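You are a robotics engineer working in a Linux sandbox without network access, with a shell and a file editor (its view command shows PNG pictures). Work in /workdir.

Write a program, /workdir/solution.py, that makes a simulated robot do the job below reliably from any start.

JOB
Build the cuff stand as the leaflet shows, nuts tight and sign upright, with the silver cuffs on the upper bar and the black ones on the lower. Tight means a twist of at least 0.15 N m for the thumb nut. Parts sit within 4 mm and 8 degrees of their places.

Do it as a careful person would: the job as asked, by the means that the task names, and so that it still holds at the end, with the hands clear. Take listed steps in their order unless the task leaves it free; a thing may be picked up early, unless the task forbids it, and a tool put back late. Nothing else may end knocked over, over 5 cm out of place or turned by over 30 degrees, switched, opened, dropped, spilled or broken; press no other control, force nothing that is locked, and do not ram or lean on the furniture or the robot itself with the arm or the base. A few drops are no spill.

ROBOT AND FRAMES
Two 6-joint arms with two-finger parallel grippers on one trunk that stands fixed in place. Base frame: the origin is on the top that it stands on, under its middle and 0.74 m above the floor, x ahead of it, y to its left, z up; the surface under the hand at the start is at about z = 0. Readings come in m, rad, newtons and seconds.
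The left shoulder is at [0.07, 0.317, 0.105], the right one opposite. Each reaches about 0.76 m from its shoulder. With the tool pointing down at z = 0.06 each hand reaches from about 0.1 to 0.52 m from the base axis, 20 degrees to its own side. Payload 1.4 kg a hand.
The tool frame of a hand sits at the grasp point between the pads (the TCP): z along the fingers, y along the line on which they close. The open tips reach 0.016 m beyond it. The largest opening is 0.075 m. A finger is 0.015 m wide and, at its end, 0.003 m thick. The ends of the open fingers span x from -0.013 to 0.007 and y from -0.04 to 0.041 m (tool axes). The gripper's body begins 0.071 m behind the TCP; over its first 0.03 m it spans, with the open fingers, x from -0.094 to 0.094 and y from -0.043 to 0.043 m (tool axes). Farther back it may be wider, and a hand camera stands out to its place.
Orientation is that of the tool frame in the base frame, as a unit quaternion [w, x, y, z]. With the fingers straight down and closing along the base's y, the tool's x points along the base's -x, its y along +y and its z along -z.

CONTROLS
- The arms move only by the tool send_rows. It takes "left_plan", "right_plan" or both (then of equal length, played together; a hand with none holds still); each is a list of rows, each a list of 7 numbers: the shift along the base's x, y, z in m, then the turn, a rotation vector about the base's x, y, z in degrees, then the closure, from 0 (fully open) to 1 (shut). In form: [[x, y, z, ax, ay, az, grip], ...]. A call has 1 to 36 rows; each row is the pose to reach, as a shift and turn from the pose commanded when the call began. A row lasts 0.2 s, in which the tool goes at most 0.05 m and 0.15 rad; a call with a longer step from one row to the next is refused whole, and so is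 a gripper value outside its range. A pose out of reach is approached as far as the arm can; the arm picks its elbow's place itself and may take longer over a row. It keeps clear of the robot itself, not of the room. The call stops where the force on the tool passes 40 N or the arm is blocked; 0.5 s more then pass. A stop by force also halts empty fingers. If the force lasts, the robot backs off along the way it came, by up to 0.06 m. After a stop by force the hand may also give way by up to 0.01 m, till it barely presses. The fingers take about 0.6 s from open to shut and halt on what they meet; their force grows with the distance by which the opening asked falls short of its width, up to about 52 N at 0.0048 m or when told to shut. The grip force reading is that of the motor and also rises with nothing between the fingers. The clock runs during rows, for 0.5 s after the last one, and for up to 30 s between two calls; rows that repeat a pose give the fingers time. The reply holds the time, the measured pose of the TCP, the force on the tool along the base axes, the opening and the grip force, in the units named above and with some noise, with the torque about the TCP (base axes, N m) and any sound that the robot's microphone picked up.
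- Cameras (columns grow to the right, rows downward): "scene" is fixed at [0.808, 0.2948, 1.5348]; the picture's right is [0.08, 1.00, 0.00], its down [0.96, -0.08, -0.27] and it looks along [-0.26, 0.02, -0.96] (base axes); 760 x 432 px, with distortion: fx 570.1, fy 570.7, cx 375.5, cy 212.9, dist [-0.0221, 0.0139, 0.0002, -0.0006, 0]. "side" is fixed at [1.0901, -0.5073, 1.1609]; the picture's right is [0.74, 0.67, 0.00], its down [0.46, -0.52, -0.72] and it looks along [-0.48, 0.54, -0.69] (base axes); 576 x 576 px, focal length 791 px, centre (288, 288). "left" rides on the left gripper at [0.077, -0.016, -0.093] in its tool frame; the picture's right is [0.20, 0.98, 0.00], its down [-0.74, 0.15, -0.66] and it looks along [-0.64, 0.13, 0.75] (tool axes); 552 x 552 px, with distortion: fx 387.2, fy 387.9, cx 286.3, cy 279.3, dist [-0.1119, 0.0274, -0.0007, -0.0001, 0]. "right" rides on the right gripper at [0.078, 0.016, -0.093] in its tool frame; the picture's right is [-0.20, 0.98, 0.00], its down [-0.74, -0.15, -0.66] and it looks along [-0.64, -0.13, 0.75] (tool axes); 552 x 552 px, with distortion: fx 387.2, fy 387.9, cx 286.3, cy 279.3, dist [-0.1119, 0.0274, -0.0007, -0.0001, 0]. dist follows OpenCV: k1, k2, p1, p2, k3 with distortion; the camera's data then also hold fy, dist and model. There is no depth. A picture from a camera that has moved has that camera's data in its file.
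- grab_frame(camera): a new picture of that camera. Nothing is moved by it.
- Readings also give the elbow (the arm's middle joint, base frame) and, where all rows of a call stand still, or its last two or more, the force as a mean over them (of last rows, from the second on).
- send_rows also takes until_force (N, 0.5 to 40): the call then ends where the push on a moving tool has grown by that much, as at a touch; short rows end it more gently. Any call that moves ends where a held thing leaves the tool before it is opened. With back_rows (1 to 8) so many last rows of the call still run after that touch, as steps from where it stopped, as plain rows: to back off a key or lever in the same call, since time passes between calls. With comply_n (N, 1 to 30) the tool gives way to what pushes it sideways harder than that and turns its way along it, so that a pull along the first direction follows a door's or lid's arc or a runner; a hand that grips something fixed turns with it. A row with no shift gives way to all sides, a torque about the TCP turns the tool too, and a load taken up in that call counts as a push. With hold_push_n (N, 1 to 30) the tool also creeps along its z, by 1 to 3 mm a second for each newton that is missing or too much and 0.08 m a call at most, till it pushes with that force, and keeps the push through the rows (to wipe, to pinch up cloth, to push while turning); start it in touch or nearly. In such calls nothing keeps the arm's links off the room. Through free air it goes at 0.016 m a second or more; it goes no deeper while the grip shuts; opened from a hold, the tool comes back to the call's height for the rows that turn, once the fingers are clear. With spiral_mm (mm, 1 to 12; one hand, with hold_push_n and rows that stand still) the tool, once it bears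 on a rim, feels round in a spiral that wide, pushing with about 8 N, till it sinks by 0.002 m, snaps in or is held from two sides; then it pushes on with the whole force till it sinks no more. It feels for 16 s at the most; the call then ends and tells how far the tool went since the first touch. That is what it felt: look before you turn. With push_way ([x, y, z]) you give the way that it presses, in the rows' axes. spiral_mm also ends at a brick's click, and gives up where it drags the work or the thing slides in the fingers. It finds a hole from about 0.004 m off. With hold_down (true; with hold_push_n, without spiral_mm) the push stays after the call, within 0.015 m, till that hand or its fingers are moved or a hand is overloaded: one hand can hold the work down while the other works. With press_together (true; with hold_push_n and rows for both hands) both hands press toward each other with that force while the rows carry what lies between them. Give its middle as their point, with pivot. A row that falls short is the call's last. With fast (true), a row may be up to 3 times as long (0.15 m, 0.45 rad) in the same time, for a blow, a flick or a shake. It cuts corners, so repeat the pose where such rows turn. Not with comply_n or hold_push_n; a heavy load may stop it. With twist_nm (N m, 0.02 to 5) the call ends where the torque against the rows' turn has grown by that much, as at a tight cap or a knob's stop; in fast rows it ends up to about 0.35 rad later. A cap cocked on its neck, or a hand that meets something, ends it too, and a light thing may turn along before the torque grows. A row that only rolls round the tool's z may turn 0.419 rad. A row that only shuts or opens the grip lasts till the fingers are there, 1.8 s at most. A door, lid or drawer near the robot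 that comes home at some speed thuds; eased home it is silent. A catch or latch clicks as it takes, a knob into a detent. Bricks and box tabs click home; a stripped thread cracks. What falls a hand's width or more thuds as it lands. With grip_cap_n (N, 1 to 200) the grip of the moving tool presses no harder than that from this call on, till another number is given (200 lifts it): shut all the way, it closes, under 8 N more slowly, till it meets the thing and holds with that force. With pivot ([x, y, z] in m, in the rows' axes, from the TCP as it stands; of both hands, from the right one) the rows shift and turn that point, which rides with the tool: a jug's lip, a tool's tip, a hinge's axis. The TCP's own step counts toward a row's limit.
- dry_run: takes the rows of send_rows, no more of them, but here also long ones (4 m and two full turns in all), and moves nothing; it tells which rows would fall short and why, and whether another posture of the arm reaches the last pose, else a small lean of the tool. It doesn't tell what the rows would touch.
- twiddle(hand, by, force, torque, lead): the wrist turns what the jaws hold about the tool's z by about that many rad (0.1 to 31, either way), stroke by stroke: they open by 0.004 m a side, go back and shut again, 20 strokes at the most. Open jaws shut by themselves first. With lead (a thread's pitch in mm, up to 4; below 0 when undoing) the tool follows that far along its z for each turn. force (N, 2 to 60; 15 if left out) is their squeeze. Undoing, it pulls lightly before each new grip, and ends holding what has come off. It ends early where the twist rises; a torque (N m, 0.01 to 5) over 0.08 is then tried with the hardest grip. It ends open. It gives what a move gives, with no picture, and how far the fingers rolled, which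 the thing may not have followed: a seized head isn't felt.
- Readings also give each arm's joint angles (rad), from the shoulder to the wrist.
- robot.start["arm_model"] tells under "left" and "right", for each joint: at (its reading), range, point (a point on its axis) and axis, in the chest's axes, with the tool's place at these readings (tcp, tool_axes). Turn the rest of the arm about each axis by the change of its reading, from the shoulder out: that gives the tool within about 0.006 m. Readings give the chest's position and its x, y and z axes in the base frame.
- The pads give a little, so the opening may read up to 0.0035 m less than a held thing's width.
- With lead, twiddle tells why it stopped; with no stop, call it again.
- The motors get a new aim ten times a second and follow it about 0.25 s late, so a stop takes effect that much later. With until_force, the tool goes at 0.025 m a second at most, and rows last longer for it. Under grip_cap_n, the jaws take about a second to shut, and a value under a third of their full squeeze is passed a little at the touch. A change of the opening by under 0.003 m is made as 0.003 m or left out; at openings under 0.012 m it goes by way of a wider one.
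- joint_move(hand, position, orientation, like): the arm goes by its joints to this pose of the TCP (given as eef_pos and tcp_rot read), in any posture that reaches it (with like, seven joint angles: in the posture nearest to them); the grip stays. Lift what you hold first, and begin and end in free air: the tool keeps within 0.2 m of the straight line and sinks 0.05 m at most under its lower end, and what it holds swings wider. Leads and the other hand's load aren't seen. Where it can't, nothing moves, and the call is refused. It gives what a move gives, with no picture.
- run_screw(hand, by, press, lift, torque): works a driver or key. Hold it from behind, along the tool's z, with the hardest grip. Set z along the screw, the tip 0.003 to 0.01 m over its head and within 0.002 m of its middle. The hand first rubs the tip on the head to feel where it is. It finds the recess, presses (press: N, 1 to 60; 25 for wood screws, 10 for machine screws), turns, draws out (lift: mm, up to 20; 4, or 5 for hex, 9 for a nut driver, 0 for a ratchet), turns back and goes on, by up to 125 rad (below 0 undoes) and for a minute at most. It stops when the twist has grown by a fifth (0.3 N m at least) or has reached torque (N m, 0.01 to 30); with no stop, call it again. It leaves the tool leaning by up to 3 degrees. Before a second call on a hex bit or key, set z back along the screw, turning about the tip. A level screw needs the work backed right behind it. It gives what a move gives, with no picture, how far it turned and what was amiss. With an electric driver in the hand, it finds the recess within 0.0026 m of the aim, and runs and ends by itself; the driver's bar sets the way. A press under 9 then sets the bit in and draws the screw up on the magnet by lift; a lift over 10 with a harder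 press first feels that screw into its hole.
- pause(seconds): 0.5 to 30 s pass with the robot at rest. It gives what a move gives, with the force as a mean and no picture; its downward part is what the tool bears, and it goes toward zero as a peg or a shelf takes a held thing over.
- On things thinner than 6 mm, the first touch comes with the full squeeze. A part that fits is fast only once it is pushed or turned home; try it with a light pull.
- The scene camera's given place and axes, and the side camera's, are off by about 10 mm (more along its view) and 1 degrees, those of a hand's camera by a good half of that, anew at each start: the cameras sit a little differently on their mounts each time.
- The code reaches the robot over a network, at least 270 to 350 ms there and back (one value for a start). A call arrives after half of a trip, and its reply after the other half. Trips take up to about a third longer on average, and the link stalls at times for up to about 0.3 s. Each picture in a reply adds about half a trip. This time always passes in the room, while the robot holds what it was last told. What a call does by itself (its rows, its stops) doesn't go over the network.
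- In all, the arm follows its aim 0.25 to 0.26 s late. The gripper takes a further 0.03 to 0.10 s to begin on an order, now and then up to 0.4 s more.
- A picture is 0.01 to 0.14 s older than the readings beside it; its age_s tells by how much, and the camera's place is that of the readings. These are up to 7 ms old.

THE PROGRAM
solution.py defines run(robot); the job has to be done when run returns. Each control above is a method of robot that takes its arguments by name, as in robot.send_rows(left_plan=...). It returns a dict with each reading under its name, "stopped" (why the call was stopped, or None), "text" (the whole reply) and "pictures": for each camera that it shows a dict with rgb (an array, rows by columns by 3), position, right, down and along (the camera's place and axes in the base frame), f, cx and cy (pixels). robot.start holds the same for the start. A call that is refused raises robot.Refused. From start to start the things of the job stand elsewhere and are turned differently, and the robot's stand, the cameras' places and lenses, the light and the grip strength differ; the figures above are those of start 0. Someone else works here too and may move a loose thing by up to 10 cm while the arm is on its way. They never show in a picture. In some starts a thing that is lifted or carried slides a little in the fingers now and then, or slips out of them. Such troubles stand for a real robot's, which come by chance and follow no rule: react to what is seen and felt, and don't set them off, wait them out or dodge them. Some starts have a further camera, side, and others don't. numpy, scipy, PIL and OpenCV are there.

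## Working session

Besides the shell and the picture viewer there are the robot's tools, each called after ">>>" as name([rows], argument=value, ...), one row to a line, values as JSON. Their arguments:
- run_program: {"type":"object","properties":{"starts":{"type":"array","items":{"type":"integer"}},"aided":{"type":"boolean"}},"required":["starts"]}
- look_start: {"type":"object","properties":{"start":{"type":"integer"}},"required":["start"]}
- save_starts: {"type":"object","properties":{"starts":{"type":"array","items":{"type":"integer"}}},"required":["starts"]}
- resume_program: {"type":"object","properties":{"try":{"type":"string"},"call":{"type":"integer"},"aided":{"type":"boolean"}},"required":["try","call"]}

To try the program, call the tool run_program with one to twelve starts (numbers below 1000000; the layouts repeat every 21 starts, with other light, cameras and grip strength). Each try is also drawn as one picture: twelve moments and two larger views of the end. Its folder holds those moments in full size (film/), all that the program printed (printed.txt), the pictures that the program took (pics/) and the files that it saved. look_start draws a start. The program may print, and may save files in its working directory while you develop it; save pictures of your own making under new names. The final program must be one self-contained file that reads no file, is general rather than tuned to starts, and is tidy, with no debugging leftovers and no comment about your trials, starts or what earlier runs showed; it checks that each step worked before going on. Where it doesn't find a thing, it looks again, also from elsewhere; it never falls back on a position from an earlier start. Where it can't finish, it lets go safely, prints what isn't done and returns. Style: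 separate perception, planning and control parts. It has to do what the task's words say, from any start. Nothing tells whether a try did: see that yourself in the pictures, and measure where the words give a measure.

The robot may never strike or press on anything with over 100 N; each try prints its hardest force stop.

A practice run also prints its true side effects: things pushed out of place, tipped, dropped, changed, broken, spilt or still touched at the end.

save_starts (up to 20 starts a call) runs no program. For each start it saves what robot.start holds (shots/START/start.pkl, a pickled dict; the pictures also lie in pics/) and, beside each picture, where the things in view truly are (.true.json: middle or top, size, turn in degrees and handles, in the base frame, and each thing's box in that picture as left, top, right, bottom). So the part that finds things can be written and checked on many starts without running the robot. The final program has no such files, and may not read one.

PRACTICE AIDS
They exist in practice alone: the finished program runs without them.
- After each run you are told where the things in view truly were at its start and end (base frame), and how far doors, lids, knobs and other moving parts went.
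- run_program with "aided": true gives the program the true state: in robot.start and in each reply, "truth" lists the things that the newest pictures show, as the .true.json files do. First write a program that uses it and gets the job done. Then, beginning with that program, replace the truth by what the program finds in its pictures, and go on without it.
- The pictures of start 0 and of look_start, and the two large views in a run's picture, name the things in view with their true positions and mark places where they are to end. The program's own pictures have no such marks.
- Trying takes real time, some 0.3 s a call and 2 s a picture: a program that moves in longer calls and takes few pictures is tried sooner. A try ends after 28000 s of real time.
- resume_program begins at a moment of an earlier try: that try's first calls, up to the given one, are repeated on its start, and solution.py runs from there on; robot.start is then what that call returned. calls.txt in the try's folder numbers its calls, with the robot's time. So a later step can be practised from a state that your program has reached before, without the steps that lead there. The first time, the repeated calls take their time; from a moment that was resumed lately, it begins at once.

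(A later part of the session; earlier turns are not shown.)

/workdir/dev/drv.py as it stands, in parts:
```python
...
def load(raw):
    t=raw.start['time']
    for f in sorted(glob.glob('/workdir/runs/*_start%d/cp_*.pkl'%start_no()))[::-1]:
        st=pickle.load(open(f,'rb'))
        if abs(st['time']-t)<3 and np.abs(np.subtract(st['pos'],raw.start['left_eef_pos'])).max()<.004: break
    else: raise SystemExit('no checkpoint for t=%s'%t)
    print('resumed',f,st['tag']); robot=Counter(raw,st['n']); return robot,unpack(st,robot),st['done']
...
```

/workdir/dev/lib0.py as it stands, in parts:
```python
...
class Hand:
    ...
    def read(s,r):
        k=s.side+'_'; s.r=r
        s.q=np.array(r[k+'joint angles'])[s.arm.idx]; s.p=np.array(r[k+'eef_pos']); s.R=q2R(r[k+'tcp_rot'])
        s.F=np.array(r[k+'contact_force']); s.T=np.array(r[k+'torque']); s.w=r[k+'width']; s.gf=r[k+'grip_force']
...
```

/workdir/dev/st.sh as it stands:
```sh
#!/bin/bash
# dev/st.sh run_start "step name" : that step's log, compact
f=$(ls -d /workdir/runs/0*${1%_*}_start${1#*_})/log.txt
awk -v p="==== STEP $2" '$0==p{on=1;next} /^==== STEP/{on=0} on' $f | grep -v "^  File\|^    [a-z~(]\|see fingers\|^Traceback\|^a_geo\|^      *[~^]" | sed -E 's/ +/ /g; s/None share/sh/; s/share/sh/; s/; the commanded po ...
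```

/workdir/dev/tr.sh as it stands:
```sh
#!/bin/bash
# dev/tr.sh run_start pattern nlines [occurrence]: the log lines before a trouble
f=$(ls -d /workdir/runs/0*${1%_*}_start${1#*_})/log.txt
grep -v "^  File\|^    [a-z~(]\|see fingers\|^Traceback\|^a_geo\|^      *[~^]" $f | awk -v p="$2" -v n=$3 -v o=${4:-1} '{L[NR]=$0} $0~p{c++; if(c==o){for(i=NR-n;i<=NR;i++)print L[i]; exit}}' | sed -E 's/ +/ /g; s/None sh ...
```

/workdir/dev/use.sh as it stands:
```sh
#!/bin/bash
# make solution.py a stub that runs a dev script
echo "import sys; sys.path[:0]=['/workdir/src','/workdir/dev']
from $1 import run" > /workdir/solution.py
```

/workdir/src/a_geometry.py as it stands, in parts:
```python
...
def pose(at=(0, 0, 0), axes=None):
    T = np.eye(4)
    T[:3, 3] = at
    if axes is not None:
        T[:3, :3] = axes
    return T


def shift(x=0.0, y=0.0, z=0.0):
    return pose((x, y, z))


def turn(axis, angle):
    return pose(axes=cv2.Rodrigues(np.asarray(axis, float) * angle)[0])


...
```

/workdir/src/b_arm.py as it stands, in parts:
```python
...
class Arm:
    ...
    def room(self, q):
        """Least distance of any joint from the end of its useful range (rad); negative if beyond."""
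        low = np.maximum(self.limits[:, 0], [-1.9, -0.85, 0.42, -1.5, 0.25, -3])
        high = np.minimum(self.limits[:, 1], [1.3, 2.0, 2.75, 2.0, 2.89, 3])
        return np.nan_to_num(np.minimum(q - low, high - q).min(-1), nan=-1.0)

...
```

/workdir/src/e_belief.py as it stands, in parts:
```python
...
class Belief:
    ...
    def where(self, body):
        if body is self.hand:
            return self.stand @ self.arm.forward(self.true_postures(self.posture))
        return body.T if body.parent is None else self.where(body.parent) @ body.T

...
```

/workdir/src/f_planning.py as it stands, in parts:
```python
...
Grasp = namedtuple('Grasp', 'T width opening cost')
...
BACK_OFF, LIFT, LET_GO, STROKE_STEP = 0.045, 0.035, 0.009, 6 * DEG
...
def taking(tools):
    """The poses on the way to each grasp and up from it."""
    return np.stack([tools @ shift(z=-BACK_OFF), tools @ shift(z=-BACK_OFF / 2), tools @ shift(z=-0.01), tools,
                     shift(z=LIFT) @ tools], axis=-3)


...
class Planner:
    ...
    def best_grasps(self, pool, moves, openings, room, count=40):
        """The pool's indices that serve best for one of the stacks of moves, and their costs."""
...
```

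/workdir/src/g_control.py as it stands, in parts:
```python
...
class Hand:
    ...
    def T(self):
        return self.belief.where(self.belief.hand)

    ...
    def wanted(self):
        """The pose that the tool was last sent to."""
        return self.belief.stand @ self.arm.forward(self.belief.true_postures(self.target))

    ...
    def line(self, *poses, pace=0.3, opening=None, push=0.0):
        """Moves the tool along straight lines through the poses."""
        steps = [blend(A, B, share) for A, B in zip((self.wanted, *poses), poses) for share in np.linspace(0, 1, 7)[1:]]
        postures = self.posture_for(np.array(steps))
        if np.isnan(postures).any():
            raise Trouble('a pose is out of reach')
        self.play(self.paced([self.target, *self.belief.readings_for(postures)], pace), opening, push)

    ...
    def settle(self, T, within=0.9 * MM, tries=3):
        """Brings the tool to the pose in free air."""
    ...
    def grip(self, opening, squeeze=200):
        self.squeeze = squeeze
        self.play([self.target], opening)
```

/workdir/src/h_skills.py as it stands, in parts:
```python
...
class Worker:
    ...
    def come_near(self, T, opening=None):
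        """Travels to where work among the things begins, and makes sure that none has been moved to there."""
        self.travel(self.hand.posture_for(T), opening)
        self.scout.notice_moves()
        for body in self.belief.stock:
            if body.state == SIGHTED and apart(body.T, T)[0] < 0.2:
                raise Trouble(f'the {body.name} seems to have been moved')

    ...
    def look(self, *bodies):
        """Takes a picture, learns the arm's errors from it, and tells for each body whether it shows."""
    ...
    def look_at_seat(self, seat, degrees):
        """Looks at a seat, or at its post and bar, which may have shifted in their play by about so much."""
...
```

```bash
cd /workdir; for r in 47_133 47_134 47_143; do echo "== $r"; W=175 bash dev/tr.sh $r "placing the base: the arm was stopped" 9 | grep -v "^ see\|PIC"; done; echo; for d in runs/037_* runs/046_* runs/047_*; do echo -n "${d##*start}: $(grep -A3 '^sunk' $d/log.txt | grep -E '^sunk| w 0.05' | sed -E 's/sunk (0\.[0-9]{4}).*/s\1/; s/.* w (0.05[0-9]*) ([0-9.]*).*/w\1/' | tr '\n' ' ' | cut -c1-100); "; done
```

```text
== 47_133
 > 2 rows t 125.4 [ 1. 0.5 -0.2] [ 0.1 0.3 -0.3 0. 0. -0. ] F [-2.5, -1.0, -2.0] T [0.04, 0.02, -0.03] w 0.069 0.1
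 > 2 rows t 126.7 [ 0.7 0.5 -0.3] [ 0. 0.3 -0.2 0. 0.1 -0.1] F [1.9, 0.6, 0.8] T [0.05, 0.03, -0.03] w 0.069 0.1
 > 3 rows t 129.4 [0.2 0.4 1.5] [ 0. 0. -0.4 0.4 0.1 -0. ] F [3.1, 2.7, 8.7] T [-0.18, 0.38, -0.05] w 0.0689 0.1
sunk 0.0064054371992617876
 > 2 rows t 130.8 [-0.3 0.8 1.6] [-0.2 -0.3 -0.1 0.2 0.1 -0. ] F [2.7, 1.4, 10.2] T [0.03, 0.41, -0.23] w 0.059 56.7
 > 7 rows t 133.1 [ 4.2 2.7 -0.5] [ 0. 0.1 -0.1 -1.1 -0. 0.2] F [0.3, 0.3, -12.2] T [0.13, -0.19, 0.04] w 0.059 57.3
 > 10 rows t 135.3 [-36.7 36.3 2.8] [-10.1 -0.1 -1. 17.2 -3.9 -35.2] F [-0.8, 0.3, 0.0] T [-0.02, 0.0, 0.0] w 0.0 40.8 stopped in row 4 (left hand): the held thing left the to
placing the base: the arm was stopped (stopped in row 4 (left hand): the held thing left the tool
== 47_134
 > 4 rows t 105.9 [-0.3 0.5 0.6] [-0.1 -0. -0.2 0.3 0. -0.1] F [0.3, 0.4, 3.3] T [0.02, 0.07, -0.04] w 0.0691 0.1
 > 3 rows t 108.6 [-0.4 -0.6 2.5] [ 0.1 -0.3 -0.4 0.7 -0. 0.2] F [-0.9, -0.5, 13.1] T [-0.02, 0.07, -0.01] w 0.0691 0.0
sunk 0.005589689629334871
 > 2 rows t 110.1 [-0.4 0.3 2.2] [-0.2 -0.4 -0.2 0.5 -0.2 -0.4] F [1.6, -0.6, 14.4] T [-0.09, 0.41, 0.05] w 0.0591 58.7
 > 4 rows t 111.7 [-2. 0. -1.3] [-0.1 0.3 0. 0.4 -0.2 0. ] F [-0.5, -0.2, -14.0] T [-0.06, 0.02, 0.02] w 0.0591 59.8
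 > 18 rows t 115.0 [-24.1 -28.6 2.6] [ 7. -6.8 5.7 -3.4 -3.5 -15.3] F [1.5, 0.0, 0.9] T [0.01, 0.07, 0.03] w 0.0 42.7 stopped in row 12 (left hand): the held thing left the to
placing the base: the arm was stopped (stopped in row 12 (left hand): the held thing left the tool
== 47_143
 > 4 rows t 95.3 [-0.3 0.3 1.4] [-0.1 -0.3 -0.1 0.2 -0.1 -0.3] F [-0.7, 0.5, 2.4] T [0.02, 0.01, -0.03] w 0.0691 0.0
 > 2 rows t 96.6 [ 0. 0.6 -0.4] [-0.2 0.1 0. -0.1 -0. -0.3] F [-0.2, 0.1, 1.4] T [0.01, 0.04, -0.04] w 0.0691 0.1
 > 3 rows t 99.2 [-0.2 0.8 1.4] [-0.2 -0.2 -0.1 0.2 0. -0.3] F [-1.0, -0.4, 5.9] T [0.0, -0.17, -0.06] w 0.0689 0.2
sunk 0.00661576162675994
 > 2 rows t 100.7 [0.3 0.9 1.2] [-0.2 -0.3 -0.1 -0. 0.1 -0.4] F [3.9, -1.2, 7.8] T [-0.22, 0.19, 0.24] w 0.059 57.7
 > 5 rows t 102.6 [-1.8 -0.4 -2.7] [ 0.1 0.5 0.2 0. -0.2 -0.1] F [-1.5, -1.1, -11.9] T [0.06, 0.12, 0.03] w 0.059 57.4
 > 36 rows t 106.6 [-14.7 -33.3 5.5] [ 21.2 -14. 10.7 -5.8 62.6 97.9] F [0.0, 0.2, -0.2] T [0.01, 0.02, 0.01] w 0.0 44.4 stopped in row 14 (left hand): the held thing left the
placing the base: the arm was stopped (stopped in row 14 (left hand): the held thing left the tool

45: s0.0067 w0.0591 w0.0591 w0.0591 ; 46: s0.0059 w0.059 s0.0065 w0.059 w0.059 w0.059 ; 47: s0.0062 s0.0047 w0.0589 w0.0589 w0.0589 ; 48: s0.0068 w0.0589 w0.0589 w0.0589 ; 49: s0.0062 w0.0591 w0.0591 w0.0591 ; 50: s0.0051 w0.0592 w0.0592 w0.0588 ; 51: s0.0058 w0.059 w0.059 w0.059 ; 52: ; 53: ; 54: s0.0048 w0.059 w0.059 w0.059 ; 55: s0.0071 w0.0589 w0.0589 w0.0589 ; 56: s0.0049 w0.059 w0.059 w0.059 ; 126: s0.0065 s0.0048 w0.0589 w0.0589 w0.0589 ; 141: s0.0064 w0.0591 w0.0591 w0.0591 ; 127: s0.0047 w0.0591 w0.0591 w0.0591 ; 128: s0.0067 w0.059 w0.059 w0.059 ; 129: s0.0051 w0.0591 w0.0591 w0.0591 ; 133: s0.0064 w0.059 w0.059 s0.0059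 w0.059 w0.059 w0.059 ; 134: s0.0055 w0.0591 w0.0591 s0.0073 w0.0589 w0.0589 w0.0589 ; 135: s0.0063 w0.0591 w0.0591 w0.0591 ; 137: s0.0066 w0.059 w0.059 w0.059 ; 142: s0.0046 w0.0589 w0.0589 w0.0589 ; 143: s0.0066 w0.059 w0.059 s0.0070 w0.059 w0.059 s0.0070 w0.059 w0.059 w0.059 ; 144: s0.0063 w0.059 w0.059 w0.059 ; 145: s0.0066 w0.059 w0.059 w0.059 ; 146: s0.0067 w0.0588 w0.0588 w0.0588 ; 
```

```bash
cd /workdir; W=170 bash dev/st.sh 47_129 "second black cuff" | grep -v "stance\|(tight)" | cut -c1-170 | head -150
```

```text
direct inf
detour 4.718385379185321
 > 23 rows t 1291.7 [0.8 0.9 3.] [-0.2 -0.1 -0.5 0.4 -0.3 -0.6] F [-5.7, 2.8, -2.9] T [-0.03, -0.05, -0.04] w 0.0741 0.0
 PIC 536
 see black cuff True sh 0.88 n 175 off [1.4 -1.6 0.5 -0.1 0. 0.] sd [1.4 1.5 0.6 0.3 0.3 1.5]
 > 4 rows t 1300.6 [-0.3 0.2 3.7] [-0.1 -0. -0.9 1.1 -0.2 0.1] F [-1.0, -0.7, 2.9] T [0.02, 0.04, 0.03] w 0.0741 0.1
 > 2 rows t 1301.8 [-0.1 0.4 0.6] [-0.1 0.2 -0.5 0.6 -0.1 0.1] F [-0.4, -0.3, 2.1] T [0.03, 0.04, 0.04] w 0.0741 0.0
 > 4 rows t 1303.5 [0. 1. 0.8] [-0.1 0.1 -0.3 0.4 0.1 0.1] F [3.5, -1.3, 0.6] T [0.04, 0.02, 0.06] w 0.0741 0.0
 > 2 rows t 1305.4 [0.3 0.7 -0.7] [-0.1 0.1 0.1 -0.1 0. -0.1] F [-4.6, 1.0, -0.2] T [-0.02, -0.06, 0.02] w 0.0642 23.5
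 > 5 rows t 1307.2 [0.4 -0.1 -2.7] [0. 0.1 0.5 -0.7 0.1 -0.1] F [-1.5, 0.0, -4.4] T [-0.08, -0.04, -0.04] w 0.0642 23.2
 PIC 542
 see black cuff True sh 0.87 n 187 off [0.2 -0.1 2. -0.4 0.2 0.3] sd [1.4 0.5 1.1 1.4 1.2 1.4]
 > 36 rows t 1317.0 [0. 1.3 2.] [-0.2 0.4 -0.8 1. 0.1 0.1] F [1.0, -1.0, -1.5] T [0.09, 0.03, 0.05] w 0.0642 22.8
 > 3 rows t 1318.4 [-0.7 2.1 1.7] [-0.3 -0. -0.4 0.8 0.2 -0.] F [2.9, -2.3, 1.0] T [0.06, 0.04, 0.1] w 0.0642 22.9
 PIC 546
 see black cuff True sh 0.88 n 189 off [-0. -0. 0.7 -0.2 0.5 0.1] sd [1.2 0.5 1.1 1.4 1.3 1.4]
 > 4 rows t 1321.8 [-0.2 1.9 2.7] [-0.2 -0.2 -0.5 1. 0.3 0.1] F [-0.3, -1.3, 2.0] T [0.06, 0.03, 0.09] w 0.0642 23.1
 > 2 rows t 1323.0 [0.1 0.3 0.5] [0.1 -0.1 -0.1 0.1 0.3 0.2] F [3.3, 0.1, 0.7] T [0.04, 0.03, 0.05] w 0.0642 23.4
 > 3 rows t 1324.5 [0.2 0.2 1.7] [0.1 -0.3 -0.1 0.2 0.2 0.1] F [1.9, 0.7, 5.6] T [0.13, 0.15, 0.04] w 0.0642 22.9
 > 2 rows t 1326.1 [-0. -0. 0.8] [-0. -0.2 0. 0. -0.1 -0.1] F [0.8, -0.8, 2.3] T [0.07, 0.02, 0.01] w 0.0744 0.0
 > 5 rows t 1327.9 [0.8 0.2 -1.4] [-0.2 0. 0.4 -0.6 -0.1 -0.2] F [0.2, -1.5, -2.2] T [0.03, -0.03, 0.07] w 0.0744 0.1
 PIC 552
 see black cuff True sh 0.93 n 190 off [-0.3 1.2 0.5 -0.1 0.1 -0.2] sd [2.9 2.9 0.5 0.3 0.3 3.]
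direct 4.578447334264429
 > 15 rows t 1337.6 [-0.3 -0.1 2.2] [-0.2 -0.4 -0.3 0.4 -0.4 0.1] F [0.1, 1.2, 0.5] T [-0.05, 0.03, 0.04] w 0.0744 0.0
 PIC 555
 see base True sh 0.99 n 77 off [-0.8 1.1 0.8 0.1 0.2 -0.] sd [0.8 0.6 0.7 0.2 0.2 0.1]
 see black cuff True sh 0.93 n 134 off [0.7 -0.3 -0.2 -0.1 -0. 0.4] sd [1.3 1. 0.4 0.3 0.3 1.2]
 > 4 rows t 1341.3 [-1. 0.1 2.1] [0. -0.6 -0. 0.3 -0.2 0.4] F [-0.7, -2.0, 2.8] T [-0.02, 0.06, 0.07] w 0.0744 0.0
 > 2 rows t 1342.5 [-0.3 0.5 0.5] [-0. -0. -0.1 0.3 -0. 0.1] F [-0.6, -0.1, 2.2] T [-0.01, 0.07, 0.05] w 0.0744 0.0
 > 4 rows t 1344.2 [-0.3 0.9 1.6] [-0.1 -0.3 -0.1 0.4 0. -0.] F [-0.8, 0.5, 2.2] T [0.0, 0.03, 0.06] w 0.0744 0.0
 > 2 rows t 1345.8 [0.3 1.2 0.4] [-0.1 0.1 -0.1 0.3 0.1 -0.1] F [-1.9, 2.3, 0.1] T [0.01, 0.0, 0.04] w 0.0642 22.3
 > 5 rows t 1347.7 [1.1 1.4 -0.5] [-0.3 0.2 -0. -0. 0.1 -0.3] F [0.0, 0.8, -3.8] T [-0.01, -0.06, -0.02] w 0.0642 22.4
 PIC 561
 see base True sh 0.97 n 81 off [-1. 0.8 0.5 0. 0.2 0.1] sd [0.8 0.5 0.6 0.1 0.2 0.1]
 see black cuff True sh 0.79 n 125 off [-0. -0.1 0.6 -0.3 0.4 0.3] sd [1.4 0.7 1. 1.4 1.2 1.4]
 > 36 rows t 1361.4 [-0.5 0.6 2.2] [-0.5 0.3 -0.7 0.4 -0.3 -0.2] F [0.4, -2.6, 0.4] T [-0.02, -0.04, 0.08] w 0.0642 21.7
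 > 10 rows t 1364.5 [-0.9 0.9 2.6] [0.1 0.2 -0.5 0.6 0.5 -0.3] F [-1.0, -1.2, -0.6] T [0.03, 0.07, 0.0] w 0.0642 22.1
 PIC 565
 see bar True sh 0.56 n 39 off [-3.1 -1. -0.8 0.3 -2. -0.8] sd [1.5 1.6 0.6 1. 1. 1.4]
 see short post False sh 0.97 n 15 off [0. -0.1 -0. 0. 0. -0.] sd [0.7 0.7 0.6 0.7 0.3 1.3]
 see black cuff True sh 0.79 n 121 off [0.1 -0.4 0.7 0.1 -0. -0.] sd [1.1 0.7 1. 1.4 1.4 1.4]
second black cuff: there is no way for the black cuff as it sits in the fingers
 > 1 rows t 1367.6 [-0.9 0.9 2.6] [0.1 0.2 -0.5 0.6 0.5 -0.3] F [-0.6, -0.9, -0.6] T [0.02, 0.04, -0.04] w 0.0642 21.8
 > 36 rows t 1377.0 [-0.3 -0.1 2.2] [-0.1 -0.2 -0.3 0.4 -0.2 -0.4] F [-4.6, -5.4, -2.6] T [-0.08, -0.01, -0.07] w 0.0642 20.8
 > 3 rows t 1378.4 [0.5 0.2 2.4] [0.1 -0.2 -0.2 0.2 0.1 -0.2] F [-4.8, -3.6, -0.3] T [-0.07, -0.04, -0.09] w 0.0642 21.0
 PIC 570
 see black cuff True sh 0.83 n 121 off [-0.7 1.2 -2.7 0. 1.2 0.5] sd [1.1 0.7 1. 1.5 1.5 1.4]
 > 4 rows t 1381.7 [-0.7 1.7 3.6] [-0.1 0.1 -0.9 0.9 0.3 -0.1] F [0.2, -0.8, 2.3] T [-0.02, 0.02, 0.04] w 0.0642 20.9
 > 2 rows t 1382.9 [0.2 0.2 -1.2] [0.1 0.1 0.3 -0.4 0.2 -0.2] F [3.3, 3.2, -0.2] T [-0.03, 0.05, -0.02] w 0.0642 20.2
 > 3 rows t 1384.4 [-1.1 0.6 4.] [0.1 -0.4 0.1 0.1 0.9 -0.2] F [4.5, 2.1, 5.9] T [-0.26, -0.09, 0.01] w 0.0642 21.1
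 > 2 rows t 1385.6 [-0.3 0.6 1.] [0. -0. -0.1 0.1 0.3 -0.1] F [-2.7, -3.9, 0.1] T [0.03, 0.0, 0.01] w 0.0741 0.0
 > 5 rows t 1387.4 [0.9 0. -2.1] [0. 0.2 0.1 -0.2 -0.3 -0.3] F [1.1, 0.8, -2.2] T [0.05, -0.02, -0.05] w 0.0741 0.0
 PIC 576
 see black cuff True sh 0.95 n 167 off [1.5 1.8 0.5 0. 0. 0.1] sd [3.1 2.8 0.7 0.3 0.3 3.]
direct inf
detour 5.993968471577304
 > 13 rows t 1395.6 [-0.6 0.9 2.8] [0. 0.2 -0.9 0.7 0.5 0.2] F [-1.7, -2.7, -0.4] T [0.03, 0.06, 0.08] w 0.0741 0.0
 PIC 579
 see black cuff True sh 0.92 n 164 off [-0.7 0. -0. 0.1 0.1 -0.3] sd [1.4 1.3 0.6 0.3 0.3 1.2]
 > 4 rows t 1403.0 [-0.9 0.7 3.1] [0. -0.2 -0.4 0.4 0.4 -0.2] F [0.7, 2.3, 2.1] T [-0.03, 0.07, -0.09] w 0.0741 0.1
 > 2 rows t 1404.2 [-0.4 0.5 1.2] [-0. -0. -0.2 0.2 0.1 -0.] F [0.2, 0.6, 1.1] T [0.0, 0.09, -0.02] w 0.0741 0.1
 > 4 rows t 1405.8 [-0.3 0.7 1.9] [-0.1 -0.1 -0.3 0.3 0. -0.1] F [-0.7, -0.7, 1.8] T [-0.01, 0.05, 0.01] w 0.0741 0.1
 > 2 rows t 1407.7 [0.2 0.8 0.6] [0. 0.4 -0.7 0.6 0.1 -0.] F [1.2, 3.1, 2.9] T [-0.1, 0.01, 0.01] w 0.0642 23.0
 > 5 rows t 1409.5 [0.4 0.9 -1.8] [-0. 0.7 -0.7 0.4 -0. -0.1] F [-2.7, -0.9, -3.4] T [0.04, -0.06, -0.01] w 0.0642 22.8
 PIC 585
 see black cuff True sh 0.84 n 178 off [-0.7 -0.1 1.1 0. 0.5 0.1] sd [1.4 0.5 1.1 1.4 1.2 1.4]
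 > 36 rows t 1419.3 [-1. 0.9 2.7] [-0.4 0.3 -1. 1. -0.4 -0.1] F [-2.9, -0.1, -4.7] T [-0.03, -0.02, 0.05] w 0.0642 22.2
 > 16 rows t 1423.4 [-1.3 0.9 2.7] [-0.1 -0.3 -0.4 0.8 -0.1 0.2] F [-1.6, 0.4, -0.1] T [-0.03, 0.1, 0.01] w 0.0642 21.4
 PIC 589
 see black cuff True sh 0.83 n 179 off [-1.3 -0. -6.4 -0.1 0.7 0.1] sd [1.2 0.5 1.1 1.4 1.3 1.4]
 > 4 rows t 1427.0 [-0.6 1.2 2.5] [-0.1 -0.4 -0.1 0.5 0.1 0.1] F [2.5, -1.6, 0.5] T [0.06, 0.05, 0.05] w 0.0642 21.6
 > 2 rows t 1428.3 [-0.7 0.9 1.4] [-0.1 -0.1 -0.2 0.5 0.1 -0.1] F [-2.9, 1.0, -0.3] T [0.04, 0.01, 0.02] w 0.0642 21.7
 > 3 rows t 1429.7 [0. 0.5 2.] [-0.1 -0. -0.5 0.7 0.1 -0.1] F [-0.7, 0.2, 2.8] T [0.05, 0.09, 0.04] w 0.0642 22.2
 > 2 rows t 1430.9 [-0.4 0.2 1.8] [0.1 0. -0.5 0.7 0.2 -0.] F [-0.2, 1.2, 1.3] T [0.01, 0.04, 0.0] w 0.0741 0.1
 > 5 rows t 1432.8 [1. 0. -1.2] [0.1 0.4 -0.1 -0.2 0.3 0.3] F [-0.3, -1.4, -1.9] T [-0.03, 0.0, 0.04] w 0.0741 0.0
 PIC 595
 see black cuff True sh 0.93 n 169 off [-0.4 0.8 0. -0. 0.1 0.3] sd [2.8 2.9 0.5 0.3 0.3 3.]
direct inf
detour 5.557392769437321
 > 6 rows t 1445.9 [0.6 1.9 2.] [-0.2 0.2 -0.7 0.9 0.3 -0.1] F [4.3, -2.5, 0.9] T [0.06, 0.01, 0.02] w 0.0741 0.0
 PIC 598
 see black cuff True sh 0.94 n 176 off [0.4 -0.5 0.2 -0.1 0.1 -0.1] sd [1.2 1.1 0.5 0.3 0.3 1.2]
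 > 4 rows t 1453.1 [0.2 2.3 2.9] [-0.4 -0.3 -0.4 0.8 -0.1 -0.7] F [-0.8, 1.2, 2.8] T [0.0, 0.01, -0.03] w 0.0741 0.0
 > 2 rows t 1454.4 [-0.6 -0.3 0.1] [0.1 0. -0.1 0.2 -0. -0.1] F [0.8, -0.2, 0.3] T [-0.01, 0.06, -0.07] w 0.0741 0.0
 > 4 rows t 1456.0 [-1. -0.7 1.] [0.2 -0.2 -0. 0.2 0. 0.1] F [-2.4, 1.7, 0.8] T [-0.01, 0.08, -0.05] w 0.0741 0.0
 > 2 rows t 1457.6 [-0.6 -0.3 0.8] [0.1 -0. -0.2 0.3 0. 0.1] F [-0.2, -1.2, 0.6] T [0.01, 0.03, 0.01] w 0.0642 21.4
 > 5 rows t 1459.5 [-0.3 -0.9 -1.3] [0.1 0.3 -0. -0. -0.1 0.1] F [0.8, 0.3, -2.9] T [-0.05, -0.07, -0.03] w 0.0642 21.9
 PIC 604
 see black cuff True sh 0.86 n 184 off [-0.1 -0. 0.8 -0.4 0.6 0.3] sd [1.4 0.5 1.1 1.4 1.2 1.4]
 > 13 rows t 1464.5 [1.6 0.4 2.2] [-0.1 -0. -0.4 0.2 0.3 0.2] F [3.7, -2.0, 1.0] T [-0.02, -0.07, 0.05] w 0.0642 21.4
 PIC 607
 see black cuff True sh 0.85 n 184 off [-0.1 0. 0.4 -0.3 0.3 0.3] sd [1.2 0.5 1.1 1.4 1.3 1.4]
 > 4 rows t 1468.1 [0.2 1.4 2.6] [-0.2 -0.1 -0.6 0.9 0.3 0.2] F [-1.2, 0.6, 3.7] T [0.04, 0.05, 0.05] w 0.0642 21.5
 > 2 rows t 1469.3 [-0.4 0.5 0.4] [0.1 -0.2 0.1 0.1 0.3 0.2] F [2.9, -1.4, 0.2] T [0.03, 0.03, 0.03] w 0.0642 21.9
 > 3 rows t 1470.8 [-0.2 0.6 2.1] [0.1 -0.4 -0.2 0.4 0.3 0.2] F [1.2, -0.1, 4.1] T [0.11, 0.16, 0.03] w 0.0642 21.6
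 > 2 rows t 1472.4 [-0.3 0.4 1.6] [0.1 -0.3 -0.2 0.4 0.3 0.1] F [-0.5, 0.4, 1.1] T [0.01, 0.01, -0.01] w 0.0741 0.0
 > 5 rows t 1474.2 [0.7 -0.4 -0.4] [0.4 0. 0.1 -0.3 0.6 0.3] F [1.8, -2.6, -1.6] T [-0.01, -0.05, 0.05] w 0.0741 0.0
 PIC 613
 see black cuff True sh 0.94 n 212 off [-0.4 1. 0.4 -0.1 0.1 0.1] sd [2.8 2.8 0.5 0.3 0.3 3.]
direct inf
detour 5.54442559740928
 > 8 rows t 1487.9 [-1. -0.1 3.6] [0. -0.3 -0.6 0.9 -0.2 -0.3] F [1.6, 0.3, 2.6] T [0.0, 0.04, -0.07] w 0.0741 0.1
 PIC 616
 see black cuff True sh 0.93 n 167 off [0.3 -0.9 0.1 -0.1 0.1 -0.2] sd [1.4 1.1 0.5 0.3 0.3 1.2]
 > 4 rows t 1495.7 [-1.2 0.9 3.3] [-0.1 -0.5 -0.4 0.9 -0.2 -0.4] F [1.0, 1.3, 2.0] T [0.01, 0.05, -0.07] w 0.0741 0.1
 > 2 rows t 1497.0 [-0.1 0.2 0.6] [-0.1 -0.1 -0.1 0.2 -0.2 -0.3] F [-0.3, 0.8, 2.5] T [-0.01, 0.06, -0.07] w 0.0741 0.0
 > 4 rows t 1498.6 [-0.1 -0.1 0.7] [-0. -0.1 -0.1 0.2 -0.2 -0.3] F [-0.1, 1.2, 2.5] T [-0.01, 0.03, -0.03] w 0.0741 0.1
 > 2 rows t 1500.2 [0.1 0.3 -0.3] [-0. 0.4 -0.3 0.3 0.1 -0.1] F [-0.5, 0.5, 0.4] T [-0.02, -0.01, -0.04] w 0.0642 22.8
 > 5 rows t 1502.1 [1.2 -1. -0.9] [0.2 0.4 -0.1 -0.2 0.2 -0.1] F [0.2, 1.7, -2.5] T [-0.04, -0.03, -0.05] w 0.0642 22.0
 PIC 622
 see black cuff True sh 0.85 n 179 off [-0.3 -0. 0.7 -0.2 0.6 0.3] sd [1.4 0.5 1.1 1.4 1.2 1.4]
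 > 9 rows t 1505.8 [-0.3 1. 2.4] [-0. -0.2 -0.4 0.6 0.3 0.3] F [2.6, -2.6, 1.1] T [0.04, -0.03, 0.05] w 0.0642 22.8
 PIC 625
 see black cuff True sh 0.83 n 181 off [-0.2 -0. 0.3 -0.2 0.5 0.1] sd [1.2 0.5 1.1 1.4 1.3 1.4]
 > 4 rows t 1509.6 [-0.2 0.7 3.2] [0.1 -0.1 -0.7 1.1 0.4 0.2] F [1.0, 0.2, 1.8] T [0.06, 0.05, 0.02] w 0.0642 22.0
 > 2 rows t 1510.8 [-0.2 0.7 0.4] [0.1 -0.2 0.1 0.1 0.3 0.] F [1.0, -0.6, 0.4] T [0.06, 0.04, 0.06] w 0.0642 22.1
 > 3 rows t 1512.2 [-0.2 0.5 1.5] [0.2 -0.5 0.1 0.1 0.4 0.1] F [1.9, -1.8, 6.0] T [0.13, 0.15, 0.02] w 0.0642 22.5
 > 2 rows t 1513.9 [-0.3 0.3 0.4] [-0.2 -0.1 -0.1 0.2 -0.3 -0.1] F [-4.0, 1.0, 0.3] T [0.04, 0.02, -0.01] w 0.0744 0.1
 > 5 rows t 1515.7 [0.1 0. -1.2] [-0. 0.1 0.2 -0.2 -0.1 -0.1] F [-0.4, -0.3, -2.4] T [0.0, -0.04, 0.04] w 0.0744 0.1
 PIC 631
 see black cuff True sh 0.94 n 174 off [-0.4 0.5 0.2 -0.1 0.1 -0.] sd [2.7 2.8 0.5 0.3 0.3 3.]
direct inf
detour 5.177609780160706
 > 10 rows t 1529.4 [-1.5 1.2 2.9] [0.1 -0.2 -0.6 1.1 0.3 0.4] F [3.4, -2.2, 2.0] T [0.08, 0.05, 0.07] w 0.0744 0.0
 PIC 634
 see black cuff True sh 0.94 n 177 off [-0.2 0.1 0.1 -0.1 0.1 -0.1] sd [1.2 1.1 0.5 0.3 0.3 1.2]
 > 4 rows t 1537.7 [-0.2 1.4 3.6] [-0.2 -0.4 -0.6 1. -0.1 -0.4] F [1.0, 0.4, 2.3] T [-0.02, 0.03, -0.04] w 0.0744 0.0
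 > 2 rows t 1539.0 [-1. 0.1 1.] [0. -0.1 -0.1 0.4 -0.1 -0.1] F [0.3, 1.4, 2.7] T [0.0, 0.08, -0.08] w 0.0744 0.1
 > 4 rows t 1540.6 [-0.8 0.1 0.1] [-0. -0.2 0.1 0.1 -0.2 -0.3] F [0.5, 1.0, 2.6] T [-0.04, 0.02, -0.05] w 0.0744 0.1
 > 2 rows t 1542.2 [-0.6 0.1 -0.3] [-0.1 -0.1 0.1 0. -0.3 -0.2] F [-0.5, -0.3, 0.4] T [-0.01, 0.0, 0.02] w 0.0642 22.9
 > 5 rows t 1544.1 [0.5 -0.4 -0.3] [-0. 0.1 0. -0.2 -0.1 -0.1] F [4.9, -1.1, 1.5] T [-0.07, -0.01, -0.02] w 0.0642 22.8
 PIC 640
 see black cuff True sh 0.85 n 189 off [-0.4 0. 0.6 -0.4 0.4 0.4] sd [1.4 0.5 1.1 1.4 1.2 1.4]
 > 13 rows t 1548.7 [5. -14.9 18.4] [2.1 -0.8 -2.9 -0.2 0.1 8.7] F [-0.5, 0.2, -0.5] T [-0.03, -0.03, -0.05] w 0.0399 0.2 stopped in row 10 (left hand): the held thing le
second black cuff: the arm was stopped (stopped in row 10 (left hand): the held thing left the tool
 > 1 rows t 1549.7 [0.9 0.3 0.6] [-0.2 0.2 -0.3 0.1 -0.1 -0.2] F [-4.6, 0.2, -3.0] T [0.02, -0.05, 0.03] w 0.0147 0.1
 > 4 rows t 1551.4 [0.5 -0.6 -0.5] [0. -0.1 0.3 -0.4 -0.1 -0.2] F [-2.5, 2.5, -2.3] T [-0.05, -0.02, -0.04] w 0.0 36.3
 PIC 644
 find black cuff 0.45 [0.28 0.24] 50
 find black cuff 0.44 [0.29 0.25] 60
 find black cuff 0.16 [0.57 0.08] 60
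 find black cuff 0.00 [0.34 0.24] 20
 > 23 rows t 1559.5 [0. 1.1 1.2] [0. -0.1 -0.1 -0.1 0.3 -0.1] F [-0.5, -0.5, 0.5] T [-0.02, 0.02, -0.03] w 0.0 35.9
 PIC 647
 find black cuff 0.40 [0.29 0.24] 30
 find black cuff 0.39 [0.3 0.25] 30
 find black cuff 0.21 [0.5 0.55] 20
 find black cuff 0.01 [0.34 0.43] 100
 > 24 rows t 1567.6 [-0.1 -0.5 0.5] [-0.1 -0.4 0.3 -0.5 -0.4 -0.4] F [-0.1, 1.8, 1.8] T [-0.03, 0.02, -0.07] w 0.0 35.8
```

```bash
cd /workdir; grep CHECKPOINT runs/047_start133/log.txt | cut -c1-70 | sed -n 9,15p; cat dev/x6.py | head -30; cat > dev/x8.py <<'E'
from drv import *
import g_control; g_control.VERBOSE=False
def run(raw):
    np.set_printoptions(suppress=True,precision=2)
    robot,job,done=load(raw); b=job.belief; h=job.hand; pl=job.planner
    out=sys.stdout; sys.stdout=open('log.txt','w',buffering=1)
    def tell(tag):
        robot.grab_frame(camera='left'); T=robot.truth
        f=lambda n:[(t['yaw'],round(t['centre'][2],4)) for t in T if t['name']==n and t['centre'][2]>(.0 if n=='stand base' else .12)]
        print(tag,'base',f('stand base'),'post',f('tall post'),'bar',f('velvet bar'),'nut',f('thumb nut'),'F',h.reply['left_contact_force'],'T',h.reply['left_torque'],file=out)
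    bar=job.fitted['upper bar']; post=job.fitted['tall post']
    pool=pl.pool(BAR,rough=True); keep=np.abs(pool.T[:,0,3])>.07; pool=Grasp(*(f[keep] for f in pool)); pool=pool._replace(cost=pool.cost*0+3*np.abs(pool.T[:,2,1]))
    W=b.where(bar); idx,c=pl.best_grasps(pool,taking(W@pool.T)[None,:,:4],pool.opening,pl.room(bar),5)
    g=Grasp(*(f[idx[0]] for f in pool)); print(c,g.T,file=out)
    job.come_near(W@g.T@shift(z=-BACK_OFF),g.opening); job.look(); job.look_at_seat(bar,1); tell('before')
    W=b.where(bar); h.settle(W@g.T@shift(z=-.02),1.5*MM,1); h.line(W@g.T); h.grip(0,20); tell('gripped')
    c=W[:3,3]; T0=h.wanted
    for a in (2,4,6,8,10,12,8,4,0,-4):
        h.line(pose(c)@turn(Z,a*DEG)@pose(-c)@T0); tell('turn %d'%a)
    h.line(pose(c)@turn(Z,4*DEG)@pose(-c)@T0); tell('turn 4')
    h.grip(g.opening); h.line(h.wanted@shift(z=-.04)); tell('released')
E
bash dev/use.sh x8
```

```text
== CHECKPOINT lower nut call 597 t 1282.2 cpu 247
== CHECKPOINT upper nut call 690 t 1551.6 cpu 263
== CHECKPOINT first silver cuff call 721 t 1618.7 cpu 278
== CHECKPOINT second silver cuff call 751 t 1674.4 cpu 287
== CHECKPOINT first black cuff call 780 t 1734.2 cpu 299
== CHECKPOINT second black cuff call 809 t 1806.3 cpu 310
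== CHECKPOINT last check call 824 t 1834.5 cpu 317
"""dev only: after the survey, tumbles parts on purpose and fetches them again, to test the recovery"""
from drv import *
C1,C2=SILVER_CUFF,BLACK_CUFF
MODES={3:[(C1,0,turn(Y,90*DEG)),(C2,0,turn(X,89*DEG)),(NUT,0,turn(X,90*DEG))],
       17:[(C2,0,turn(Y,-90*DEG)),(C1,.06,turn(X,-100*DEG)),(C2,.08,turn(X,60*DEG))]}
def tumble(job,kind,h,stance):
    b,pl=job.belief,job.planner; best=(NO_PLAN,None)
    for body in job.loose(kind):
        pool=pl.pool(kind,rough=True); room=pl.room(body); rests=pl.free_rests(kind,room,60)
        idx,costs=pl.best_grasps(pool,taking(body.T@pool.T)[None],pool.opening,room,150)
        up=shift(z=-carry(kind.rest@stance,kind.shape.points)[:,2].min()+h); tw=np.array(kind.twins)
        for k,c in zip(idx,costs):
            ends=np.concatenate([up@rests@stance@t for t in tw[np.argsort((stance@tw@pool.T[k])[:,2,2])[:2]]])
            m=taking(ends@pool.T[k]); cs=cheapest(room.joint_strain(m),lambda i:room.space_strain(m[i],np.full(len(i),min(pool.width[k]+.009,.075))),1)
            if cs.min()+c<best[0].cost: best=Plan(cs.min()+c,Grasp(*(f[k] for f in pool)),np.array([shift(z=LIFT),pose()])@ends[cs.argmin()]),body
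    plan,body=best
    if not body: print('TUMBLE impossible'); return None
    print('TUMBLE',body.name,round(plan.cost,1),plan.grasp.width); job.take(body,plan.grasp)
    job.travel(job.hand.posture_for(job.tool_for(plan.way[0]))); job.hand.line(job.tool_for(plan.way[1]))
    job.let_go(plan.way[1],spread(1,1)); job.hand.line(shift(z=.03)@job.hand.wanted); job.scout.give_up_on(body); job.way_out=[]
    job.travel(np.r_[-.6,Router.RAISED[1:]]); return body
def tell(job,tag,body):
    job.hand.robot.grab_frame(camera='scene'); W=job.belief.where(body) if body.placed else None; key='nut' if body.kind is NUT else body.name[:5]
    print(tag,'truth',[(t['centre'],t['yaw'],t['tilt']) for t in job.hand.robot.truth if key in t['name']],'belief',None if W is None else (np.round(W[:3,3],3),round(heading(W[:3,0])/DEG),round(np.arccos(W[2,2])/DEG)))
def run(raw):
    out=sys.stdout; sys.stdout=open('log.txt','w',buffering=1); robot=Counter(raw); job=Job(robot); overlays(job,robot); b=job.belief
    job.attempt('survey',job.survey); foot=b.arm.foot
    for name,kind,z in(('upper bar',BAR,.2),('lower bar',BAR,.12),('short post',SHORT_POST,.035)):
        job.fitted[name]=Body('fake',kind,None); job.fitted[name].T=shift(foot[0]+.3,foot[1],z)@turn(Z,-45*DEG)
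    for kind,h,stance in MODES[start_no()]:
```

>>> resume_program(try="047_start133", call=690, aided=true)

```text
start 133: the program ran to its end; ended at 1596 s after 34 calls; force stops 0; side effects: none; picture: runs/048_start133/film.png
truly, at the start (base frame, m): stand base middle [0.256, 0.388, 0.022], turned -77.0 degrees; short post middle [0.26, 0.629, 0.019], turned -73.0 degrees; velvet bar middle [0.174, 0.138, 0.032], turned -94.0 degrees; black polish cuff middle [0.366, 0.172, 0.04], turned 23.0 degrees; black polish cuff middle [0.389, -0.006, 0.04], turned 153.0 degrees; tall post middle [0.19, 0.671, 0.019], turned -15.0 degrees; velvet bar middle [0.29, 0.13, 0.032], turned 90.0 degrees; silver cuff middle [0.469, 0.607, 0.04], turned 21.0 degrees; silver cuff middle [0.366, 0.669, 0.04], turned 99.0 degrees; cream sign middle [0.4, 0.47, 0.037], turned 90.0 degrees; thumb nut middle [0.484, 0.301, 0.011], turned -5.0 degrees; thumb nut middle [0.3, 0.558, 0.015], turned 23.0 degrees; cuff stand leaflet middle [-0.009, 0.648, 0.133], turned 87.0 degrees; boxed cuff middle [0.185, -0.295, 0.034], turned 180.0 degrees; green work board middle [0.305, 0.4, 0.005], turned 90.0 degrees; boxed cuff middle [0.185, -0.39, 0.034], turned 180.0 degrees
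truly, at the end (base frame, m): stand base middle [0.341, 0.351, 0.022], turned -45.0 degrees; short post middle [0.325, 0.336, 0.084], turned -45.0 degrees; velvet bar middle [0.378, 0.388, 0.203], turned -47.0 degrees; black polish cuff middle [0.366, 0.172, 0.04], turned 23.0 degrees; black polish cuff middle [0.389, -0.006, 0.04], turned 153.0 degrees; tall post middle [0.378, 0.388, 0.126], turned -44.0 degrees; velvet bar middle [0.325, 0.336, 0.118], turned -47.0 degrees; silver cuff middle [0.469, 0.607, 0.04], turned 21.0 degrees; silver cuff middle [0.366, 0.669, 0.04], turned 99.0 degrees; cream sign middle [0.297, 0.306, 0.048], turned -45.0 degrees; thumb nut middle [0.378, 0.388, 0.232], turned 67.0 degrees; thumb nut middle [0.325, 0.336, 0.147], turned 75.0 degrees; boxed cuff middle [0.185, -0.295, 0.034], turned 180.0 degrees; boxed cuff middle [0.185, -0.39, 0.034], turned 180.0 degrees; sign holder middle [0.399, 0.47, 0.016], turned 90.0 degrees; green work board middle [0.305, 0.4, 0.005], turned 90.0 degrees
resumed /workdir/runs/047_start133/cp_0690.pkl upper nut
[1.24 1.42 1.58 1.6  1.66] [[-0.87  0.    0.49  0.07]
 [ 0.08  0.99  0.14 -0.  ]
 [-0.49  0.16 -0.86  0.  ]
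 [ 0.    0.    0.    1.  ]]
before base [(-45.0, 0.022)] post [(-46.0, 0.126)] bar [(-50.0, 0.203)] nut [(63.0, 0.232), (75.0, 0.147)] F [-2.1, -2.0, -1.2] T [0.06, -0.04, 0.08]
gripped base [(-45.0, 0.022)] post [(-46.0, 0.126)] bar [(-50.0, 0.203)] nut [(63.0, 0.232), (75.0, 0.147)] F [0.2, 0.5, 0.4] T [-0.01, 0.0, -0.02]
turn 2 base [(-45.0, 0.022)] post [(-44.0, 0.126)] bar [(-49.0, 0.203)] nut [(65.0, 0.232), (75.0, 0.147)] F [-3.8, -0.2, -0.3] T [-0.01, -0.07, -0.06]
turn 4 base [(-45.0, 0.022)] post [(-43.0, 0.126)] bar [(-47.0, 0.203)] nut [(66.0, 0.232), (75.0, 0.147)] F [-0.9, 0.6, 0.2] T [-0.02, -0.01, -0.17]
turn 6 base [(-45.0, 0.022)] post [(-42.0, 0.126)] bar [(-47.0, 0.203)] nut [(67.0, 0.232), (75.0, 0.147)] F [-6.6, -0.5, -0.4] T [-0.04, -0.17, -0.33]
turn 8 base [(-45.0, 0.022)] post [(-42.0, 0.126)] bar [(-45.0, 0.203)] nut [(69.0, 0.232), (75.0, 0.147)] F [-2.5, 0.4, -0.4] T [-0.05, -0.02, -0.46]
turn 10 base [(-45.0, 0.022)] post [(-42.0, 0.126)] bar [(-43.0, 0.203)] nut [(71.0, 0.232), (75.0, 0.147)] F [0.3, 0.8, 2.1] T [-0.04, 0.1, -0.42]
turn 12 base [(-45.0, 0.022)] post [(-42.0, 0.126)] bar [(-41.0, 0.203)] nut [(72.0, 0.232), (75.0, 0.147)] F [-4.0, 1.2, 0.1] T [0.03, 0.08, -0.44]
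turn 8 base [(-45.0, 0.022)] post [(-43.0, 0.126)] bar [(-42.0, 0.203)] nut [(72.0, 0.232), (75.0, 0.147)] F [5.6, 0.9, 4.8] T [0.02, 0.17, 0.04]
turn 4 base [(-45.0, 0.022)] post [(-46.0, 0.126)] bar [(-46.0, 0.203)] nut [(68.0, 0.232), (75.0, 0.147)] F [3.8, -0.2, 1.9] T [0.03, 0.05, 0.09]
turn 0 base [(-45.0, 0.022)] post [(-49.0, 0.126)] bar [(-48.0, 0.203)] nut [(66.0, 0.232), (75.0, 0.147)] F [0.2, -1.7, -0.5] T [-0.01, -0.08, 0.38]
turn -4 base [(-45.0, 0.022)] post [(-49.0, 0.126)] bar [(-52.0, 0.203)] nut [(62.0, 0.232), (75.0, 0.147)] F [-4.3, -2.0, -1.3] T [0.05, -0.23, 0.44]
turn 4 base [(-45.0, 0.022)] post [(-44.0, 0.126)] bar [(-47.0, 0.203)] nut [(67.0, 0.232), (75.0, 0.147)] F [-4.3, 0.0, 1.2] T [0.0, -0.05, -0.13]
released base [(-45.0, 0.022)] post [(-44.0, 0.126)] bar [(-47.0, 0.203)] nut [(67.0, 0.232), (75.0, 0.147)] F [0.7, -1.1, -3.0] T [0.01, -0.03, 0.1]
```

```bash
cd /workdir; grep -n "^def wrap" -A3 src/a_geometry.py
cat > dev/t36.py <<'E'
"""cuffs: last 'off' before release, 'fitted' after release, at last check, truth"""
import sys,glob,re,numpy as np
for d in sorted(sum((glob.glob('/workdir/runs/%s*'%a) for a in sys.argv[1:]),[])):
    L=open(d+'/log.txt').read().split('\n'); step=''; R={}; last=[]
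    num=lambda s:[float(x) for x in re.findall(r'-?\d+\.?\d*(?:e-?\d+)?',s)]
    for l in L:
        if l.startswith('==== STEP'): step=l[10:]
        if 'cuff' in step and l.startswith('off'): R.setdefault(step,{'f':[]})['o']=num(l)
        if 'cuff' in step and l.startswith('fitted'): R.setdefault(step,{'f':[]})['f'].append(num(l))
        if step=='last check' and l.startswith('fitted'): last.append(num(l))
        if l.startswith('END'): tr=[num(x) for x in re.findall(r'[SB]\(([^)]*)\)',l)]
    if len(last)!=5: print(d[-3:],'last',len(last)); continue
    print(d[-3:],' | '.join('%+.1f>%s>%+.1f=%+.1f r%+.0f>%s>%+.0f=%.0f'%(r['o'][0],','.join('%+.1f'%f[0] for f in r['f']),last[3-k][0],tr[k][0],r['o'][3],','.join('%+.0f'%f[3] for f in r['f']),last[3-k][3],tr[k][4]) for k,r in enumerate(R.values())))
E
python3 dev/t36.py 046 047
```

```text
28:def wrap(angle, period=2 * np.pi):
29-    return (angle + period / 2) % period - period / 2
30-
31-
126 -1.0>+0.2>+1.2=+1.5 r-0>-1>-1=4 | -0.6>-0.3>-0.3=-0.5 r-0>+1>+0=2 | -1.0>+1.2>+1.1=+2.5 r+0>+0>-0=1 | +0.7>+1.1>+1.3=+1.7 r-0>-2>-2=2
141 +0.2>-0.2>+0.2=+0.6 r-0>-0>-0=0 | +0.3>-0.6>-0.6=-1.3 r+0>+0>+0=2 | -0.6>+0.1>+0.2=+0.1 r+1>-0>-1=4 | +0.4>+0.2>+0.2=+0.2 r+0>-4>-4=5
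127 -1.0>-0.8>-0.8=-1.5 r+0>-2>-2=0 | -0.2>-0.1>-0.4=-1.0 r-0>-1>-1=2 | -0.7>-0.8>-0.8=-0.6 r-0>+0>+0=6 | +0.3>-0.7>-0.8=-0.7 r-0>-0>-0=1
128 +0.5>+0.7>+1.5=+0.9 r+0>-1>-1=1 | +0.9>+0.9>+1.3=+2.2 r+0>+1>+0=3 | -0.1>+0.9>+1.0=+0.0 r-1>-0>+0=0 | +0.5>-0.6>-0.5=-2.3 r-0>+0>+0=3
129 last 0
133 -0.5>-0.1>-0.1=+0.6 r-0>+0>+0=1 | -0.3>+0.1>+0.3=+0.1 r-0>-1>-1=1 | +0.1>+0.9>+1.5=+2.0 r+0>+0>+0=1 | -1.1>+0.6>+0.7=+0.8 r+0>+2>+2=0
134 +0.2>-0.3>-0.4=-1.4 r-0>-0>-0=1 | +0.1>-0.3>-1.0=-2.2 r+0>+1>+0=2 | -1.1>-0.5>-0.2=+0.0 r-0>-1>-0=0 | +0.3>-1.2>-1.5=-1.9 r+0>+0>+0=1
135 -0.8>+0.7>+1.4=+1.8 r+0>-0>-0=2 | +0.6>-1.3>-1.5=-1.0 r+0>-1>+1=0 | +0.7>+1.4>+1.4=+3.5 r-0>-0>+0=4 | -1.4>-0.1>-0.1=-0.0 r-0>+1>+1=4
137 last 6
142 -0.6>+0.5>+0.8=+0.9 r+0>+2>+2=2 | +0.0>-0.6>-0.6=-1.0 r+0>+1>+3=3 | -0.2>+0.4>+0.5=+0.6 r-0>-0>-0=2 | -0.1>-0.9>-1.0=-1.9 r-0>-1>-1=0
143 +0.6>+0.3>+0.4=+0.9 r+0>+4>+4=1 | -1.2>-1.3>-1.4=-2.5 r+0>-0>+0=0 | +0.1>+0.1>+0.1=-0.1 r-0>+0>+0=0 | -0.3>-1.6>-1.8=-2.1 r-0>-0>-0=0
144 +0.2>+0.4>+0.9=+0.8 r-0>-0>-0=2 | -0.9>+0.3>-0.1=-0.6 r-0>+1>-0=3 | -1.0>+0.4>+0.4=+1.0 r+1>-0>-0=4 | +0.1>+3.0,+0.2>+0.1=+0.5 r+0>-2,+1>+1=1
145 -0.6>-0.2>-0.2=-1.0 r+1>+0>-0=2 | +0.4>+0.3>+0.4=-0.1 r+0>+0>+1=1 | -1.0>+0.2>+0.1=+0.2 r-0>+0>+0=4 | +1.0>-0.8>-0.9=-3.7 r+0>-0>-0=4
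146 +0.1>-0.5>-0.7=-0.9 r-0>-3>-3=2 | +0.7>-0.1>-0.2=-0.4 r+0>-0>-1=3 | -0.6>-1.0>-1.1=-0.8 r-0>-1>-1=4 | +0.2>-0.4>-0.4=+0.6 r-0>-1>-1=3
```

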